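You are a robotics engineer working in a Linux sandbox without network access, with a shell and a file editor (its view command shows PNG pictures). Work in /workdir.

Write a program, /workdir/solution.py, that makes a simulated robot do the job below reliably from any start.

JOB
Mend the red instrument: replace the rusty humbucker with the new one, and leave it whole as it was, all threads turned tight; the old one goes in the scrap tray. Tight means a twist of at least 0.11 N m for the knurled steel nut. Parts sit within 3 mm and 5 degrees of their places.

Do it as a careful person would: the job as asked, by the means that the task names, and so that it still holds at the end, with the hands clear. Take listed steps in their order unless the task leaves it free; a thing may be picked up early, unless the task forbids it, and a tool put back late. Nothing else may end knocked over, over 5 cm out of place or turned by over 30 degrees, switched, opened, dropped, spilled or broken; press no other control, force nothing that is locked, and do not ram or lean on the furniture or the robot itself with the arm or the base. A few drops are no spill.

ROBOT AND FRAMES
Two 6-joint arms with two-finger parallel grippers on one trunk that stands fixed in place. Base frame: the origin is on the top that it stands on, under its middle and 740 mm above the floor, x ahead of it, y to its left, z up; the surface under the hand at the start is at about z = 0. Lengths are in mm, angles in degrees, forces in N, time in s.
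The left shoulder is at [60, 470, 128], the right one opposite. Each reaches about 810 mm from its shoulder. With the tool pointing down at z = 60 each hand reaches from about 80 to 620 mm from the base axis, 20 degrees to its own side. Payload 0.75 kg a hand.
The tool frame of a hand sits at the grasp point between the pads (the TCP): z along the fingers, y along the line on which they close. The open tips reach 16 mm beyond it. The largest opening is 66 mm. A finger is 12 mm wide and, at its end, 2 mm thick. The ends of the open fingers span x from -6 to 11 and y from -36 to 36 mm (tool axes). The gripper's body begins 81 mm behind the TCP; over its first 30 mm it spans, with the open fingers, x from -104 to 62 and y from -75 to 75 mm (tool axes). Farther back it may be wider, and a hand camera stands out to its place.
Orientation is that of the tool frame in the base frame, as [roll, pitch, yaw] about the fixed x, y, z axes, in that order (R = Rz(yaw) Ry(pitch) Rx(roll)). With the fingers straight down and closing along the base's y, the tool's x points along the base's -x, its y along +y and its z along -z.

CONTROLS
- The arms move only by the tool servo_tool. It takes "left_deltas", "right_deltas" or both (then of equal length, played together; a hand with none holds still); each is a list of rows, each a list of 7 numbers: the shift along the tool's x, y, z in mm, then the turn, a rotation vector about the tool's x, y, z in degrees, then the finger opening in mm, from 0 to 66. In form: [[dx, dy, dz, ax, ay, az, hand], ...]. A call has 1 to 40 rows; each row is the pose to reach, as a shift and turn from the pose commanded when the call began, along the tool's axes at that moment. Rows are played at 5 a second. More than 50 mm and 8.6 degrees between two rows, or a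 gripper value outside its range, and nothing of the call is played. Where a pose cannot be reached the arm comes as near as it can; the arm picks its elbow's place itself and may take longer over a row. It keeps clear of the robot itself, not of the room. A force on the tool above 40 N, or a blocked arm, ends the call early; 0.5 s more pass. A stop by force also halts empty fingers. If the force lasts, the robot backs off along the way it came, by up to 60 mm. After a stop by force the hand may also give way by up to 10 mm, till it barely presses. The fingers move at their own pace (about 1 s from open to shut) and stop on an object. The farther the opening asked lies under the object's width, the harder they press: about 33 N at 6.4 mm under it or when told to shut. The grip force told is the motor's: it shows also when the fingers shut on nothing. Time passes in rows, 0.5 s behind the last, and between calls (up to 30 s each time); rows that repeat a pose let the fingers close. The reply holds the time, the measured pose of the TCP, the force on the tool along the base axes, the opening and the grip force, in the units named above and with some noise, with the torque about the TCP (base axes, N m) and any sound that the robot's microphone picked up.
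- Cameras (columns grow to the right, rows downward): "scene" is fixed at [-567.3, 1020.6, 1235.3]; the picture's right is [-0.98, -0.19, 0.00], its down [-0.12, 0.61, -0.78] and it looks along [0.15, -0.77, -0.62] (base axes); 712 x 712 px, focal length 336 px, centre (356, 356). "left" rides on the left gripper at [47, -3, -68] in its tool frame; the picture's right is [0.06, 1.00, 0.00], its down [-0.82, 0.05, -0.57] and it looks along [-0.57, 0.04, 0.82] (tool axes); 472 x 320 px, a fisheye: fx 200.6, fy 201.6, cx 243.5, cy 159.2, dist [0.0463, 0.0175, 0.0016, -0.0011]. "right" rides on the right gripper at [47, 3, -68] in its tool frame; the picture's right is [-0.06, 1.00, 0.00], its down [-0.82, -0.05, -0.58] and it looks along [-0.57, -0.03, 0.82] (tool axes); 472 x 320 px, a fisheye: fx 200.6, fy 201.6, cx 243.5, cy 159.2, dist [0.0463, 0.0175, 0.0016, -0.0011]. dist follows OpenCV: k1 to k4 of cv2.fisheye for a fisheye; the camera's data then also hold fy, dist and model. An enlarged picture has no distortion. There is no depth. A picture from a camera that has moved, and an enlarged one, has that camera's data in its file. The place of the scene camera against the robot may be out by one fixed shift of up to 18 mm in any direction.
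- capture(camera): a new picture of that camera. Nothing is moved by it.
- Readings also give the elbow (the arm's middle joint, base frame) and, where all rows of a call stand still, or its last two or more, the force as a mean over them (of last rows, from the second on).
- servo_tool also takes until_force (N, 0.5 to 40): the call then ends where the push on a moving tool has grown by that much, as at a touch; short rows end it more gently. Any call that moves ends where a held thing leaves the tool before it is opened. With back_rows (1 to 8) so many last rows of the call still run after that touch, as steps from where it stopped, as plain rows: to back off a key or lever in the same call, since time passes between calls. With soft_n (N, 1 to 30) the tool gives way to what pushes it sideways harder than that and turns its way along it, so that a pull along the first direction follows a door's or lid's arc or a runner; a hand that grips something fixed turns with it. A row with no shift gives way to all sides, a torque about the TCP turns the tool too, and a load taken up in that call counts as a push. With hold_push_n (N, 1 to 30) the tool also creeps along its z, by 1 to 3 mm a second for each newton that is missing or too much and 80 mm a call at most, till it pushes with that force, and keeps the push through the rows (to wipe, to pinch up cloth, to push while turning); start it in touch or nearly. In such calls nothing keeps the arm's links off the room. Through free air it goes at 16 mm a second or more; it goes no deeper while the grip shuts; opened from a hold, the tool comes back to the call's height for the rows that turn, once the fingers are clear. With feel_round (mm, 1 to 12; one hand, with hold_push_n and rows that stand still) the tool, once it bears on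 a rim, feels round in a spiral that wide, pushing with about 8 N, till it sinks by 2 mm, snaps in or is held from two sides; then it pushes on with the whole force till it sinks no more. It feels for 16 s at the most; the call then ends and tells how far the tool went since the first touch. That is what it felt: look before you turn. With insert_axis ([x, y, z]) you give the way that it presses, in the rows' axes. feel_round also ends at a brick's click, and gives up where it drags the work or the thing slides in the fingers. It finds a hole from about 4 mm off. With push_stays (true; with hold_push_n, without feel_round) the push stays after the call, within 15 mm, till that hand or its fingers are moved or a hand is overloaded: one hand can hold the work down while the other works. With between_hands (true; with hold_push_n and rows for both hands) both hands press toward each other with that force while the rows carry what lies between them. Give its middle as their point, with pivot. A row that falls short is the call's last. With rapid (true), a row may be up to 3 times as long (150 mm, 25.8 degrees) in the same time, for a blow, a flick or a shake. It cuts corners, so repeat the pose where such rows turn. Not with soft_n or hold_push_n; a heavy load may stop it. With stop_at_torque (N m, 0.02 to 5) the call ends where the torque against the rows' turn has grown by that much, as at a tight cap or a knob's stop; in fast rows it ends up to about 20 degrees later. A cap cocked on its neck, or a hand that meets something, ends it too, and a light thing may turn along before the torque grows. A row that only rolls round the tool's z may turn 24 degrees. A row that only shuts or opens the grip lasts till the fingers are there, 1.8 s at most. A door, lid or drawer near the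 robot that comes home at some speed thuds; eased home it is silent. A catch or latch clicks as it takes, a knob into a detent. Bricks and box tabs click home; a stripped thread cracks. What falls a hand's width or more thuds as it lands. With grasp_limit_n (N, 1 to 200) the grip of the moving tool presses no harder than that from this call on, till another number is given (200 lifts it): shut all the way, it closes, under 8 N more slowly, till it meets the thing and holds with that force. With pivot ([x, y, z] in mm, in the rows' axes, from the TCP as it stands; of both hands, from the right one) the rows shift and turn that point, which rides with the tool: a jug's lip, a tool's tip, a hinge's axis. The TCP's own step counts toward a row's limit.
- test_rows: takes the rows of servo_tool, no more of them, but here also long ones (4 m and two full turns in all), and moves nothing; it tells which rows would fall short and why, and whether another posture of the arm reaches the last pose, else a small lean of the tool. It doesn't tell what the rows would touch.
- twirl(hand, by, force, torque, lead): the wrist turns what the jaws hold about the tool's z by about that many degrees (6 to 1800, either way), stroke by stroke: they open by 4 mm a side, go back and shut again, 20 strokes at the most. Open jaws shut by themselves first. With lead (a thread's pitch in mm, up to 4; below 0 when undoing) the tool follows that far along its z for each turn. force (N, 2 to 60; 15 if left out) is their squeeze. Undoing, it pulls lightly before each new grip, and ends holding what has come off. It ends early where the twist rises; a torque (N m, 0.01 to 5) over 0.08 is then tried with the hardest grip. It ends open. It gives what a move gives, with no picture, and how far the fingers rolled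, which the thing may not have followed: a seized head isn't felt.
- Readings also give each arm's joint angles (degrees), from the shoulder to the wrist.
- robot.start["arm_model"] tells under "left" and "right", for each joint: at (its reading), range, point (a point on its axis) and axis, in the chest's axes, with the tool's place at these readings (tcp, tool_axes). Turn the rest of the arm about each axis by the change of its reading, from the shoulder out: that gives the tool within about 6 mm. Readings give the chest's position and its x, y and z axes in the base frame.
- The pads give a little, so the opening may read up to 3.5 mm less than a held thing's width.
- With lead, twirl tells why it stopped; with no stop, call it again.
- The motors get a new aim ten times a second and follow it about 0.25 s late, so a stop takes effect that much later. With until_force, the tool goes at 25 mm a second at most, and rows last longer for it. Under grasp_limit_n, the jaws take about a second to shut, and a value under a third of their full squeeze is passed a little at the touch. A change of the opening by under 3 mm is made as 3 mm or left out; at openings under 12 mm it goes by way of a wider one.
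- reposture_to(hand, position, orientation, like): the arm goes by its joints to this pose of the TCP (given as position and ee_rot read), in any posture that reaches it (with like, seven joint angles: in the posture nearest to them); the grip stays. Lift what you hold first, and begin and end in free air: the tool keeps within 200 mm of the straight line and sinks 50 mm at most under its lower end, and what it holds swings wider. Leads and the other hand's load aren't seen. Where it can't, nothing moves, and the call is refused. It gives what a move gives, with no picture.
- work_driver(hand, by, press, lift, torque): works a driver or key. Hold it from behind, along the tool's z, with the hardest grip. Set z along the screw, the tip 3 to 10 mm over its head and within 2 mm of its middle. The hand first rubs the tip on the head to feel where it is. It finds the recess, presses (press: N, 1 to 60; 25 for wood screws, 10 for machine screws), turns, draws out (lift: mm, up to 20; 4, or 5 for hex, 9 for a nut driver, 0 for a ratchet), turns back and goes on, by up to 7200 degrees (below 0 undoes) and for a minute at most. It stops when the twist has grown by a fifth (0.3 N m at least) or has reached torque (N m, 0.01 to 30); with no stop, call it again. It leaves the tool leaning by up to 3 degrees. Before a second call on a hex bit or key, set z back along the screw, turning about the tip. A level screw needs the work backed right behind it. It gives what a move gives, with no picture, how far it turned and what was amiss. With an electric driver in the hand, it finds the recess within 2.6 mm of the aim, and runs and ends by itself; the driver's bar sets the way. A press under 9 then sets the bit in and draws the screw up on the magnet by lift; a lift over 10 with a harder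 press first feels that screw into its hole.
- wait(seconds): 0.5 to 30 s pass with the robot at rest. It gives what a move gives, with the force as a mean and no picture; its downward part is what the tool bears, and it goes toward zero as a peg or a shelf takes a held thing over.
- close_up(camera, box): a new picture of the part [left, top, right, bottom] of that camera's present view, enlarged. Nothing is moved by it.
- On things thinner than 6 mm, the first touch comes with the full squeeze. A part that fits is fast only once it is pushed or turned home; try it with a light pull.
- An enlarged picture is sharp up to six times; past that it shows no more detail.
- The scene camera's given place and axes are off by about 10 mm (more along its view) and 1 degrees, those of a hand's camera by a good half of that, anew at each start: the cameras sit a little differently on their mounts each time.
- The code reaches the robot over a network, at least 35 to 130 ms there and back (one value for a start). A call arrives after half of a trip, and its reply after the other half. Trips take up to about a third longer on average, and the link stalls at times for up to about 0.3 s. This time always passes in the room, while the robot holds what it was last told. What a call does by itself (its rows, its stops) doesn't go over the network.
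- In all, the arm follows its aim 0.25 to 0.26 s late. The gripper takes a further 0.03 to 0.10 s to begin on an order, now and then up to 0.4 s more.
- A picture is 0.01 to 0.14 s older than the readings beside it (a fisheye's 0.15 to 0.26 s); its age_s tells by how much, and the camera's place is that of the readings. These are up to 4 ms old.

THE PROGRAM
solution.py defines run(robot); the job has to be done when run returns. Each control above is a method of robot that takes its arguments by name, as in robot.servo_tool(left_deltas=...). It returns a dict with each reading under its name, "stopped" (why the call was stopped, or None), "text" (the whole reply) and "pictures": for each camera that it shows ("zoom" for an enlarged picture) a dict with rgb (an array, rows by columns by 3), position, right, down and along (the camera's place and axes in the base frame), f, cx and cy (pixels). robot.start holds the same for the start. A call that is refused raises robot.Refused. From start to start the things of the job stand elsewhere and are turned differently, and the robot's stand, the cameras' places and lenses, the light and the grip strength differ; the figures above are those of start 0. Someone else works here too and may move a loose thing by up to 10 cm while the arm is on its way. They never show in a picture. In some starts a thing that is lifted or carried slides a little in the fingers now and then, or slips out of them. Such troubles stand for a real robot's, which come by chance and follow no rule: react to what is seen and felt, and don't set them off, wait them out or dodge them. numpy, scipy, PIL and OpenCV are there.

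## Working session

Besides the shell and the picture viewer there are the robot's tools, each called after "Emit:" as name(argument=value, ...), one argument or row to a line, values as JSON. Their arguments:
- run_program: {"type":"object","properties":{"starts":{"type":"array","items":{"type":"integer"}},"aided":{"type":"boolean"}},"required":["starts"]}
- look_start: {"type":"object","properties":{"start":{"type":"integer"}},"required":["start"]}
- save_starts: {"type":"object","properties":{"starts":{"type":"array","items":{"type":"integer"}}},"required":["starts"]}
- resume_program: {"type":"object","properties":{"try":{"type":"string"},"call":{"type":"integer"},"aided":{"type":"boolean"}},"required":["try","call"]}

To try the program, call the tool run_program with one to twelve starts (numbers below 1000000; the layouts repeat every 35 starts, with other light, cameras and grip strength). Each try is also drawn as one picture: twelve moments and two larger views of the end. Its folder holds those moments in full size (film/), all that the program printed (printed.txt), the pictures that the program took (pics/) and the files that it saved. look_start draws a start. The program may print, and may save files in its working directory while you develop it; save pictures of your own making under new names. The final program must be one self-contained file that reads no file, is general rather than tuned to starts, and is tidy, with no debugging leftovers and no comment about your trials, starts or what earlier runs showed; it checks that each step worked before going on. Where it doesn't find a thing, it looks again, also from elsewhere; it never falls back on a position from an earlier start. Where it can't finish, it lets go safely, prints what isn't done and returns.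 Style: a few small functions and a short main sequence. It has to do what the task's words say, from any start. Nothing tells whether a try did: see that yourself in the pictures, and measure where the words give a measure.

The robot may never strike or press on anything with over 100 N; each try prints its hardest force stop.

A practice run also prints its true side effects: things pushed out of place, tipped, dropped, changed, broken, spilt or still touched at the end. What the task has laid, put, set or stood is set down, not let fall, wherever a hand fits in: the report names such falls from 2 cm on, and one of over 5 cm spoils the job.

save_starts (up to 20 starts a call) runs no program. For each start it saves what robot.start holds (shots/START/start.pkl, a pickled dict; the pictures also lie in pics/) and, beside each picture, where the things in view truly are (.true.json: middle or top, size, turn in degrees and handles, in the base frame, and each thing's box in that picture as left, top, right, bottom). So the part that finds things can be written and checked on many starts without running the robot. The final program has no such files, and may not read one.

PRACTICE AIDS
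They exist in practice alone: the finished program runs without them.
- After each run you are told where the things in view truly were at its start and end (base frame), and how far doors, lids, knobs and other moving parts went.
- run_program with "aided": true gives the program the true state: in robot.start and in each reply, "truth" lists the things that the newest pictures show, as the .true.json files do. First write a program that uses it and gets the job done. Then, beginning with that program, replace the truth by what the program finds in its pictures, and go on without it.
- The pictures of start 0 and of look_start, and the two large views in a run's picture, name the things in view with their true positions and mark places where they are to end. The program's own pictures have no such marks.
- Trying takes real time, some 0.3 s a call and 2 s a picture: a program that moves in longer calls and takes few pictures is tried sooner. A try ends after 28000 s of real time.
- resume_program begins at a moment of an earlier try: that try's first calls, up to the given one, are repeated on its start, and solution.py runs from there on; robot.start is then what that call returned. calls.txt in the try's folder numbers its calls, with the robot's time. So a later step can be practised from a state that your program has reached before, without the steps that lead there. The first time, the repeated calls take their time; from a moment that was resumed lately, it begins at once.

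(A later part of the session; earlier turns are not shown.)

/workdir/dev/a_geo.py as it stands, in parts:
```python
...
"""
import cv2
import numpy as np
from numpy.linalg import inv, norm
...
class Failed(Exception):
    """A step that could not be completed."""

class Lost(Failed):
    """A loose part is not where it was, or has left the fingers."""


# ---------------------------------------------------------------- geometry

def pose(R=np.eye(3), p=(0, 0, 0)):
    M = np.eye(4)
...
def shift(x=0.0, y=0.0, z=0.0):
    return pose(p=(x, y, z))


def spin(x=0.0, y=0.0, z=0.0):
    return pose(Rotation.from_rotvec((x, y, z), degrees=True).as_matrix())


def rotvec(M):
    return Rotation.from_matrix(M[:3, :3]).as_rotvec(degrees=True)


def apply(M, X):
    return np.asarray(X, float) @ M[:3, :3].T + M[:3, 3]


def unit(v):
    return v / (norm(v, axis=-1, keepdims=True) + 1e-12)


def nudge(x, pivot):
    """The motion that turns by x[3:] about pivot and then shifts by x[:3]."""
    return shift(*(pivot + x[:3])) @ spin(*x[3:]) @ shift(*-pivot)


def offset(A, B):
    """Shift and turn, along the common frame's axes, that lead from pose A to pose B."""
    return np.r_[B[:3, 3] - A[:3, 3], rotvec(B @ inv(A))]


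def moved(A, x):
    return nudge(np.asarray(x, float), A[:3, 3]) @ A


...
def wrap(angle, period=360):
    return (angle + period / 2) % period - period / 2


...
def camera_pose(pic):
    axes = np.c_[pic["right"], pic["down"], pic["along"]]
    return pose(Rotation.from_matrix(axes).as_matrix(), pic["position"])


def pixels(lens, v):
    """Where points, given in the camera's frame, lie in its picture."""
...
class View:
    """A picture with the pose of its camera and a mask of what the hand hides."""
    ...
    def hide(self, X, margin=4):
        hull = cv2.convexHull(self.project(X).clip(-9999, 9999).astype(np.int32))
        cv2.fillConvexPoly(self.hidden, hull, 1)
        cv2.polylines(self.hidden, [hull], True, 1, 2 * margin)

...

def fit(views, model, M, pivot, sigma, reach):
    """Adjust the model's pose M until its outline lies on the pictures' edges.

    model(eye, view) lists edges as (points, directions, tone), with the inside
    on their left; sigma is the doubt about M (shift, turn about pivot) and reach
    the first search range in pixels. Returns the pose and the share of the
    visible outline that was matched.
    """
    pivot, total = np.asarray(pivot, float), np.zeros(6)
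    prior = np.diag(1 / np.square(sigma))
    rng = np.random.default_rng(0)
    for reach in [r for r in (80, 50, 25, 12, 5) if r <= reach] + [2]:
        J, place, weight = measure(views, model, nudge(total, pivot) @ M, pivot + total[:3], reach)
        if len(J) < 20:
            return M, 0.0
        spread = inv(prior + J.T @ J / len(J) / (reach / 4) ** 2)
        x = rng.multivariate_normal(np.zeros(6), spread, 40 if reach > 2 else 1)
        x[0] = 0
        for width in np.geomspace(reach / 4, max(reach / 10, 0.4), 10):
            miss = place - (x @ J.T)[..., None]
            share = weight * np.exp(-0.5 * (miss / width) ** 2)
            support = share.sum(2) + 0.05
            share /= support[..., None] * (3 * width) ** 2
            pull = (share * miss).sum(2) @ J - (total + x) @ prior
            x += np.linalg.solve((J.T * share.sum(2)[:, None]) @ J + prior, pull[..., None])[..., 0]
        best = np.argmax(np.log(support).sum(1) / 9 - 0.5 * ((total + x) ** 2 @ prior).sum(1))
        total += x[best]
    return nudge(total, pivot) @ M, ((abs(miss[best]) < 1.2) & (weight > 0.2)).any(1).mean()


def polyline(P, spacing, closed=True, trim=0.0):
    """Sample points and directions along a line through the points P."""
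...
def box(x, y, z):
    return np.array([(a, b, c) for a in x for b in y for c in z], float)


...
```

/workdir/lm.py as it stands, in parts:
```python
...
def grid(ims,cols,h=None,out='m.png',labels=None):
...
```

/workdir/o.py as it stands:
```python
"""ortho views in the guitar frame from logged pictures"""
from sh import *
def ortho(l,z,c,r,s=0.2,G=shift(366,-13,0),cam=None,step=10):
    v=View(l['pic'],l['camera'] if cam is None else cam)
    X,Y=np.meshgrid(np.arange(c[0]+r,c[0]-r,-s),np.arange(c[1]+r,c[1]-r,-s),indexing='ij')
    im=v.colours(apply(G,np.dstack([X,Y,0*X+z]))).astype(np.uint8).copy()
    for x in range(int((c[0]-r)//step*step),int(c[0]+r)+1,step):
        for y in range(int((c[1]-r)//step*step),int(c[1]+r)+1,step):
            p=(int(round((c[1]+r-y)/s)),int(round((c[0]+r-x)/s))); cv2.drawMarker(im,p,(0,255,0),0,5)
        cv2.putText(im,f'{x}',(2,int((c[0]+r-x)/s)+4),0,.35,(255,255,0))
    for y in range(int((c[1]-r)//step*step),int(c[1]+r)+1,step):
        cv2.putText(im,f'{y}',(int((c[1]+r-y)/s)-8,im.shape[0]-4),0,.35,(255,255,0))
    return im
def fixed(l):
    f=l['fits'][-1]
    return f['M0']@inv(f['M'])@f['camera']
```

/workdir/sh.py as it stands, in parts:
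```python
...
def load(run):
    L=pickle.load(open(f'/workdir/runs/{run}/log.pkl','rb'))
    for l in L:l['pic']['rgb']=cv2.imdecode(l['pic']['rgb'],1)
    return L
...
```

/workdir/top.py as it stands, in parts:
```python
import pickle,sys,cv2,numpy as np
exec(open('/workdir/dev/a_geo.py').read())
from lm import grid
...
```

```bash
cd /workdir
cp dev/b_hand.py dev/b_hand_old.py
cat > dev/b_hand.py <<'E'

# ---------------------------------------------------------------- the hands

TIP = 16.0                                          # fingertips beyond the TCP
CLEAR = 120.0                                       # the fingertips' height for travel
FINGER = np.array([[11.74, 10.53, -4], [7.7, 1.47, 16.6], [7.84, -0.06, 16],
                   [-1.97, -0.12, 15.9], [-9.25, 1.9, -4]])   # as the hand's camera sees it
KNUCKLE = box((-30, 22), (6, 48), (-38,))
FRICTION = np.array([0.11, 0.78, 0.42, 0.15, 0.22, 0.17])     # how far it holds each joint back
JOINTS = [0, 1, 3, 4, 5, 6]


def both_sides(points, gap):
    points = points + (0, gap / 2, 0)
    return points, (points * (1, -1, 1))[::-1]


def fingers_model(eye, view):
    return [(*polyline(line, 0.8, closed=False, trim=0.6), dark_tone) for line in both_sides(FINGER, view.gap)]


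def hand_shape(gap):
    """Points on the fingers' flanks and on the gripper's body, in the tool frame."""
    flank = [box((-2 - 0.37 * h, 7.8 + 0.19 * h), (0, 2 + 0.44 * h), (TIP - h,)) for h in range(0, 80, 4)]
    return np.concatenate([*both_sides(np.concatenate(flank), gap), box((-104, -20, 62), (-75, 0, 75), (-81,))])


class Arm:
    """One arm, with the sag and friction of its joints allowed for."""

    part = held = None                                         # what it holds, and where in the tool frame

    def __init__(self, robot, side):
        self.robot, self.side, self.team = robot, side, [self]
        start = robot.start
        arm = start["arm_model"][side]
        chest = pose(np.array(start["chest axes"]).T, start["chest position"])
        self.rest = np.array(arm["at"])[JOINTS]
        self.limits = np.array(arm["range"])[JOINTS]
        self.pivots = apply(chest, arm["point"])[JOINTS]
        self.axes = unit(np.array(arm["axis"])[JOINTS]) @ chest[:3, :3].T
        self.tool = chest @ pose(Rotation.from_matrix(np.array(arm["tool_axes"]).T).as_matrix(), arm["tcp"])
        self.note(start)
        self.error = np.zeros(6)                               # true pose minus reading
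        self.doubt = 1.0                                       # about that: 0 just after a fix, 1 with none
        self.aim, self.opening = self.read, 66.0               # as commanded last
        self.sag = np.array([0, -0.5, 0, 0, 0, 0.0])           # how far weight holds each joint back
        self.friction, self.tuned_at = FRICTION, np.full(6, np.inf)

    def note(self, reply):
        self.readings = {name.removeprefix(self.side + "_"): value for name, value in reply.items()}
        turn = Rotation.from_euler("xyz", self.readings["ee_rot"], degrees=True)
        self.read = pose(turn.as_matrix(), self.readings["position"])
        self.joints = np.array(self.readings["joint angles"])[JOINTS]
        self.gap = self.readings["finger_gap"]

    def call(self, control, **arguments):
        reply = control(**arguments)
        for arm in self.team:
            arm.note(reply)
        return reply

    @property
    def pose(self):
        return moved(self.read, self.error)

    def reading_for(self, goal):
        return pose(spin(*-self.error[3:])[:3, :3] @ goal[:3, :3], goal[:3, 3] - self.error[:3])

    def forward(self, q):
        """Tool pose and Jacobian at the joint angles q."""
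        M, axes, pivots = np.eye(4), [], []
        for axis, pivot, angle in zip(self.axes, self.pivots, q - self.rest):
            axes.append(M[:3, :3] @ axis)
            pivots.append(apply(M, pivot))
            M = M @ nudge(np.r_[0, 0, 0, axis * angle], pivot)
        M = M @ self.tool
        return M, np.r_[np.radians(np.cross(axes, M[:3, 3] - pivots)).T, np.transpose(axes)]

    def solve(self, read, q=None, margin=0.0):
        """Joint angles that give this reading, or None where it is out of reach."""
        q = np.array(self.joints if q is None else q, float)
        for _ in range(40):
            M, J = self.forward(q)
            step = np.linalg.lstsq(J, offset(M, read), rcond=1e-6)[0]
            q += step / max(1, abs(step).max() / 12)
            if abs(step).max() < 1e-3:
                q[5] = wrap(q[5])
                return q if ((q > self.limits[:, 0] + margin) & (q < self.limits[:, 1] - margin)).all() else None
        return None

    def rows(self, aims):
        return {f"{self.side}_deltas": [[*map(float, (*M[:3, 3], *rotvec(M), self.opening))]
                                        for M in inv(self.aim) @ np.array(aims)]}

    def can_reach(self, goal):
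        """Whether the arm gets to the goal from above, clear of the robot's own body."""
        way = [self.reading_for(M) for M in (raised(goal), goal @ shift(z=-60), goal @ shift(z=4))]
        if any(self.solve(M, margin=6) is None for M in way):
            return False
        return "every row is in reach" in self.robot.test_rows(**self.rows(way))["text"]

    def play(self, aims, opening=None, **options):
        """Command these poses, one a row; returns the reply."""
        self.opening = self.opening if opening is None else opening
        before = self.read
        reply = self.call(self.robot.servo_tool, **self.rows(aims), **options)
        self.aim, way = aims[-1], offset(before, self.read)
        self.doubt = min(1.0, self.doubt + norm(way[:3]) / 300 + norm(way[3:]) / 900)
        if reply["stopped"] or "hold_push_n" in options or "out of reach" in reply["text"]:
            self.anchor()
        if self.part and self.gap < self.part.width - 2.5:
            lost, self.part = self.part, None
            lost.pose = self.pose @ self.held
            raise Lost(f"the {lost.name} slipped out of the fingers")
        if reply["stopped"] and not options:
            raise Blocked(f"the {self.side} hand met something on its way")
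        return reply

    def strain(self):
        """The joint angles, and how far the command pulls at each joint beyond its weight."""
        q, aimed = self.solve(self.read), self.solve(self.aim)
        return (self.joints, np.zeros(6)) if q is None or aimed is None else (q, aimed - q - self.sag)

    def relaxed(self):
        """A command that holds the arm where it is, with no joint about to slip."""
        q, strain = self.strain()
        return self.forward(q + self.sag + strain.clip(-0.3 * self.friction, 0.3 * self.friction))[0]

    def anchor(self):
        """Command afresh the pose that leaves the arm where it is, free of strain."""
        self.aim = self.forward(self.strain()[0] + self.sag)[0]
        angles = Rotation.from_matrix(self.aim[:3, :3]).as_euler("xyz", degrees=True)
        try:
            self.call(self.robot.reposture_to, hand=self.side, position=self.aim[:3, 3].tolist(),
                      orientation=angles.tolist(), like=self.readings["joint angles"])
        except self.robot.Refused:
            self.aim = self.read

    def tune(self):
        """In free air: swing each joint to and fro to learn its sag and friction in this posture."""
        self.anchor()
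        q, swing, lags = self.solve(self.aim), (3 * FRICTION + 2) * (1, -1, 1, 1, 1, 1), []
        for steps in 2 * [(0.3, 0.6, 1, 1), (0.7, 0.4, 0, 0)]:
            self.play([self.forward(q + k * swing)[0] for k in steps])
            lags.append(self.strain()[1] + self.sag)
        felt = (np.mean(lags[::2], 0) - np.mean(lags[1::2], 0)) / 2 * np.sign(swing)
        self.friction = np.clip((FRICTION + 2 * felt) / 3, 0.8 * FRICTION, 1.6 * FRICTION)
        self.sag, self.tuned_at = np.mean(lags, 0), q

    def move(self, goal, opening=None, pace=30.0, insist=False, **options):
        """One straight move; False if it ended at a touch."""
        target, friction = self.reading_for(goal), self.friction
        way = offset(self.read, target)
        (q0, strain), q1 = self.strain(), self.solve(target)
        near = self.solve(moved(target, -way * min(1, 8 / (norm(way) + 1e-9))), q1)
        if q1 is None or near is None:
            raise Failed(f"the {self.side} hand cannot reach {goal[:3, 3].round()}")
        if abs(q1[5] - q0[5]) > 120:
            self.roll(q1[5])
            return self.move(goal, opening, pace, **options)
        sense = np.sign(q1 - near) * (abs(q1 - near) > friction / 4)
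        lead = np.where(sense, sense * np.clip(sense * strain * insist, friction, 1.6 * friction),
                        strain.clip(-0.3 * friction, 0.3 * friction))
        end = self.forward(q1 + self.sag + lead)[0]
        first = moved(self.read, offset(target, end)) if norm(way[:3]) < 60 else self.aim
        way = offset(first, end)
        n = int(np.ceil(max(norm(way[:3]) / pace, norm(way[3:]) / 6, 1)))
        aims = [moved(first, way * min(k / n, 1)) for k in range(n + 2)]
        for k in range(0, len(aims), 40):
            if self.play(aims[k:k + 40], opening, **options)["stopped"]:
                return False
        if not options:
            q = self.strain()[0]
            self.sag += 0.3 * (sense * (q - q0) > 2 * friction) * np.clip(q1 - q, -friction, friction)
        return True

    def feel(self, goal, force):
        """Move slowly toward the goal; False if something stands in the way."""
        for _ in range(3):
            before = self.pose
            if self.move(goal, pace=4, until_force=force):
                return True
            if norm(offset(before, self.pose)[:3]) < 2:
                break
        return False

    def reach(self, goal, within=(0.8, 1.5), point=(0, 0, TIP)):
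        """Move gently, and correct until a point of the tool lies within (sideways, height) of its goal."""
        if not self.feel(goal, 14):
            raise Blocked(f"the {self.side} hand met something on its way")
        for _ in range(12):
            miss = offset(self.pose @ shift(*point), goal @ shift(*point))
            if norm(miss[:2]) < within[0] and abs(miss[2]) < within[1]:
                return
            J = self.forward(self.joints)[1]
            J_point = J + np.r_[np.radians(np.cross(J[3:].T, self.pose[:3, :3] @ point)).T, 0 * J[3:]]
            across = abs(unit(J[:3, 0]) @ miss[:3])
            used = np.ones(6)
            if norm(miss) < 5:                      # joints move in jerks: leave alone those that are right
                used[1] = abs(np.linalg.solve(J_point, miss)[1]) > 0.4
                if across < 0.5 * within[0]:
                    used[[0, 3, 5]] = 0
                elif norm(miss[:2]) ** 2 - across ** 2 < (0.5 * within[0]) ** 2 and abs(miss[2]) < within[1]:
                    used[[1, 2, 4]] = 0
            weights = np.array([1, 1, 1, 0.3, 0.3, 0.3])
            dq = np.linalg.lstsq(J_point * used * weights[:, None], miss * weights, rcond=1e-6)[0]
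            self.move(moved(self.pose, J @ dq), pace=4, insist=True)

    def travel(self, goal, opening=None):
        """Go to a pose by way of the free air over everything on the bench."""
        if norm(offset(self.pose, goal) * (1, 1, 0, 1, 1, 1)) > 20:
            self.rise()
            self.move(raised(goal), opening)
            if abs(self.joints - self.tuned_at)[1:3].max() > 30 and self.pose[0, 3] > 190:
                self.tune()
        self.move(goal, opening, pace=15)

    def rise(self):
        if raised(self.pose)[2, 3] > self.pose[2, 3] + 5:
            self.move(raised(self.pose), pace=15)

    def press(self, force, seconds=1.0, **options):
        """Bear down with this force."""
        return self.play([self.aim] * round(5 * seconds), hold_push_n=force, **options)

    def grip(self, opening):
        self.play([self.relaxed()] * 2, opening)
        return self.gap

    def roll(self, to, rise=0.0):
        """Turn the last joint alone to this angle."""
        by, start = self.joints[5] - to, self.relaxed()
        n = max(int(np.ceil(abs(by) / 23)), 1)
        self.play([start @ shift(z=-rise * k / n) @ spin(z=by * k / n) for k in range(n + 1)])

    def twist(self, samples):
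        """The torque about the upright, as a mean."""
        values = [self.readings["wrist_torque"][2]]
        for _ in range(samples - 1):
            self.call(self.robot.wait, seconds=0.5)
            values.append(self.readings["wrist_torque"][2])
        return np.mean(values)


def raised(M):
    """The tool pose M, lifted to the height for travel."""
    return shift(z=max(0.0, CLEAR - apply(M, (0, 0, TIP))[2])) @ M


class Hand(Arm):
    """An arm with its camera, by which it corrects its own pose and finds parts."""

    def __init__(self, robot, side):
        super().__init__(robot, side)
        self.lens = robot.start["pictures"][side]
        self.mount = inv(self.read) @ camera_pose(self.lens)   # the camera as the robot reports it
        self.eye = self.mount                                  # the camera as it really sits

    def picture(self, low, high, subject=None):
        """A sharp picture of this part of the view, with the fingers and their load masked."""
        pic = self.robot.close_up(camera=self.side, box=[int(v) for v in (*low, *high)])["pictures"]["zoom"]
        self.read = camera_pose(pic) @ inv(self.mount)
        view = View(pic, self.pose @ self.eye)
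        view.gap = self.gap
        for finger in both_sides(np.r_[FINGER, KNUCKLE], self.gap):
            view.hide(apply(self.pose, finger))
        if self.part and self.part is not subject:
            view.hide(apply(self.pose @ self.held, self.part.hull))
        return view

    def look(self, points, margin, subject=None):
        uv = pixels(self.lens, apply(inv(self.pose @ self.eye), points))
        size = np.array(self.lens["rgb"].shape[1::-1])
        middle = np.clip((uv.min(0) + uv.max(0)) / 2, 50, size - 50)
        half = np.minimum(np.minimum(middle, size - middle), np.clip(np.ptp(uv, axis=0).max() / 2 + margin, 30, 130))
        return self.picture(middle - half, middle + half, subject)

    def look_around(self):
        return [self.picture((left, 10), (left + 230, 240)) for left in (20, 225)]

    def calibrate(self):
        """Find how the camera really sits, from the fingers at two openings."""
        views = []
        for opening in (24.0, 66.0):
            self.grip(opening)
            views.append(self.look(apply(self.pose, np.concatenate(both_sides(FINGER, self.gap))), 30))
            views[-1].camera = self.mount
            views[-1].hidden[:] = 0
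        M, share = fit(views, fingers_model, np.eye(4), self.mount[:3, 3], (6, 5, 6, 0.5, 0.5, 0.5), 80)
        if share > 0.7:
            self.eye = inv(M) @ self.mount
        return share > 0.7

    def fix(self, model, M, views=None):
        """Correct the hand's pose by pictures of a model that is known to stand at M."""
        views = views or self.look_around()
        for doubt in sorted({self.doubt, 1.0}):
            sigma = np.r_[[1 + 9 * doubt] * 3, [0.4 + 4 * doubt] * 3]
            seen, share = fit(views, model, M, self.pose[:3, 3], sigma, 12 + 70 * doubt, least=110)
            if share > 0.65:
                correction = M @ inv(seen)
                self.error, self.doubt = offset(self.read, correction @ self.pose), 0.0
                for view in views:
                    view.camera = correction @ view.camera
                return True
        return False

    def see(self, part, M, doubt, tilt=3.0):
        """The pose of a part that lies within about doubt mm of M, or None."""
        hull = apply(M, part.hull)
        distance = norm(hull.mean(0) - (self.pose @ self.eye)[:3, 3])
        view = self.look(hull, 8 + 400 * doubt / distance, part)
        sigma = (doubt, doubt, doubt, tilt, tilt, 0.01 if part.round else 1 + doubt)
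        seen, share = fit([view], part.model, M, hull.mean(0), sigma, 12 + 3 * doubt * view.lens["f"] / distance)
        return seen if share > part.share else None

    def see_held(self, watcher=None):
        """Find again how the held part sits in the fingers."""
        for doubt, tilt in ((2, 3), (6, 12)):
            seen = (watcher or self).see(self.part, self.pose @ self.held, doubt, tilt)
            if seen is not None:
                self.held = inv(self.pose) @ seen
                return True
        return False
E
python3 - <<'E'
s=open('dev/a_geo.py').read()
s=s.replace('''class Lost(Failed):
    """A loose part is not where it was, or has left the fingers."""
''','''class Lost(Failed):
    """A loose part is not where it should be, or has left the fingers."""


class Blocked(Failed):
    """A hand has met something on its way."""
''')
s=s.replace("def fit(views, model, M, pivot, sigma, reach):","def fit(views, model, M, pivot, sigma, reach, least=30):")
s=s.replace("if len(J) < 20:","if len(J) < least:")
s=s.replace("import cv2\n","from dataclasses import dataclass, replace\nfrom itertools import product\n\nimport cv2\n")
open('dev/a_geo.py','w').write(s)
E
grep -n "test_rows" -A6 dev/x0.py | head -30; rm -f m.png; python3 - <<'E'
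from pfit import *
L=load('029_start3');print([(i,l['tag']) for i,l in enumerate(L) if l['tag']=='scrap'])
E
```

```text
[(10, 'scrap'), (11, 'scrap'), (12, 'scrap'), (13, 'scrap')]
```

```bash
cd /workdir && grep -n "test_rows" -B3 -A4 dev/*.py | grep -v b_hand | head -40; grep -h -i "reach" runs/016_start18/printed.txt | cut -c1-260 | head -8; python3 - <<'E'
from pfit import *
L=load('029_start3');A=load('032_start3');B=load('035_start3')
def masked(l):
    v=View(l['pic'],l['camera']);H=v.camera@inv(l['eye'])
    for f in both_sides(np.r_[FINGER,KNUCKLE],l['gap']): v.hide(apply(H,f))
    im=l['pic']['rgb'].copy();im[v.hidden>0,2]=160;return im
grid([L[11]['pic']['rgb'],L[13]['pic']['rgb'],masked(A[16]),masked(A[23]),masked(B[8]),masked(L[14])],6,300)
E
```

```text
(no output)
```

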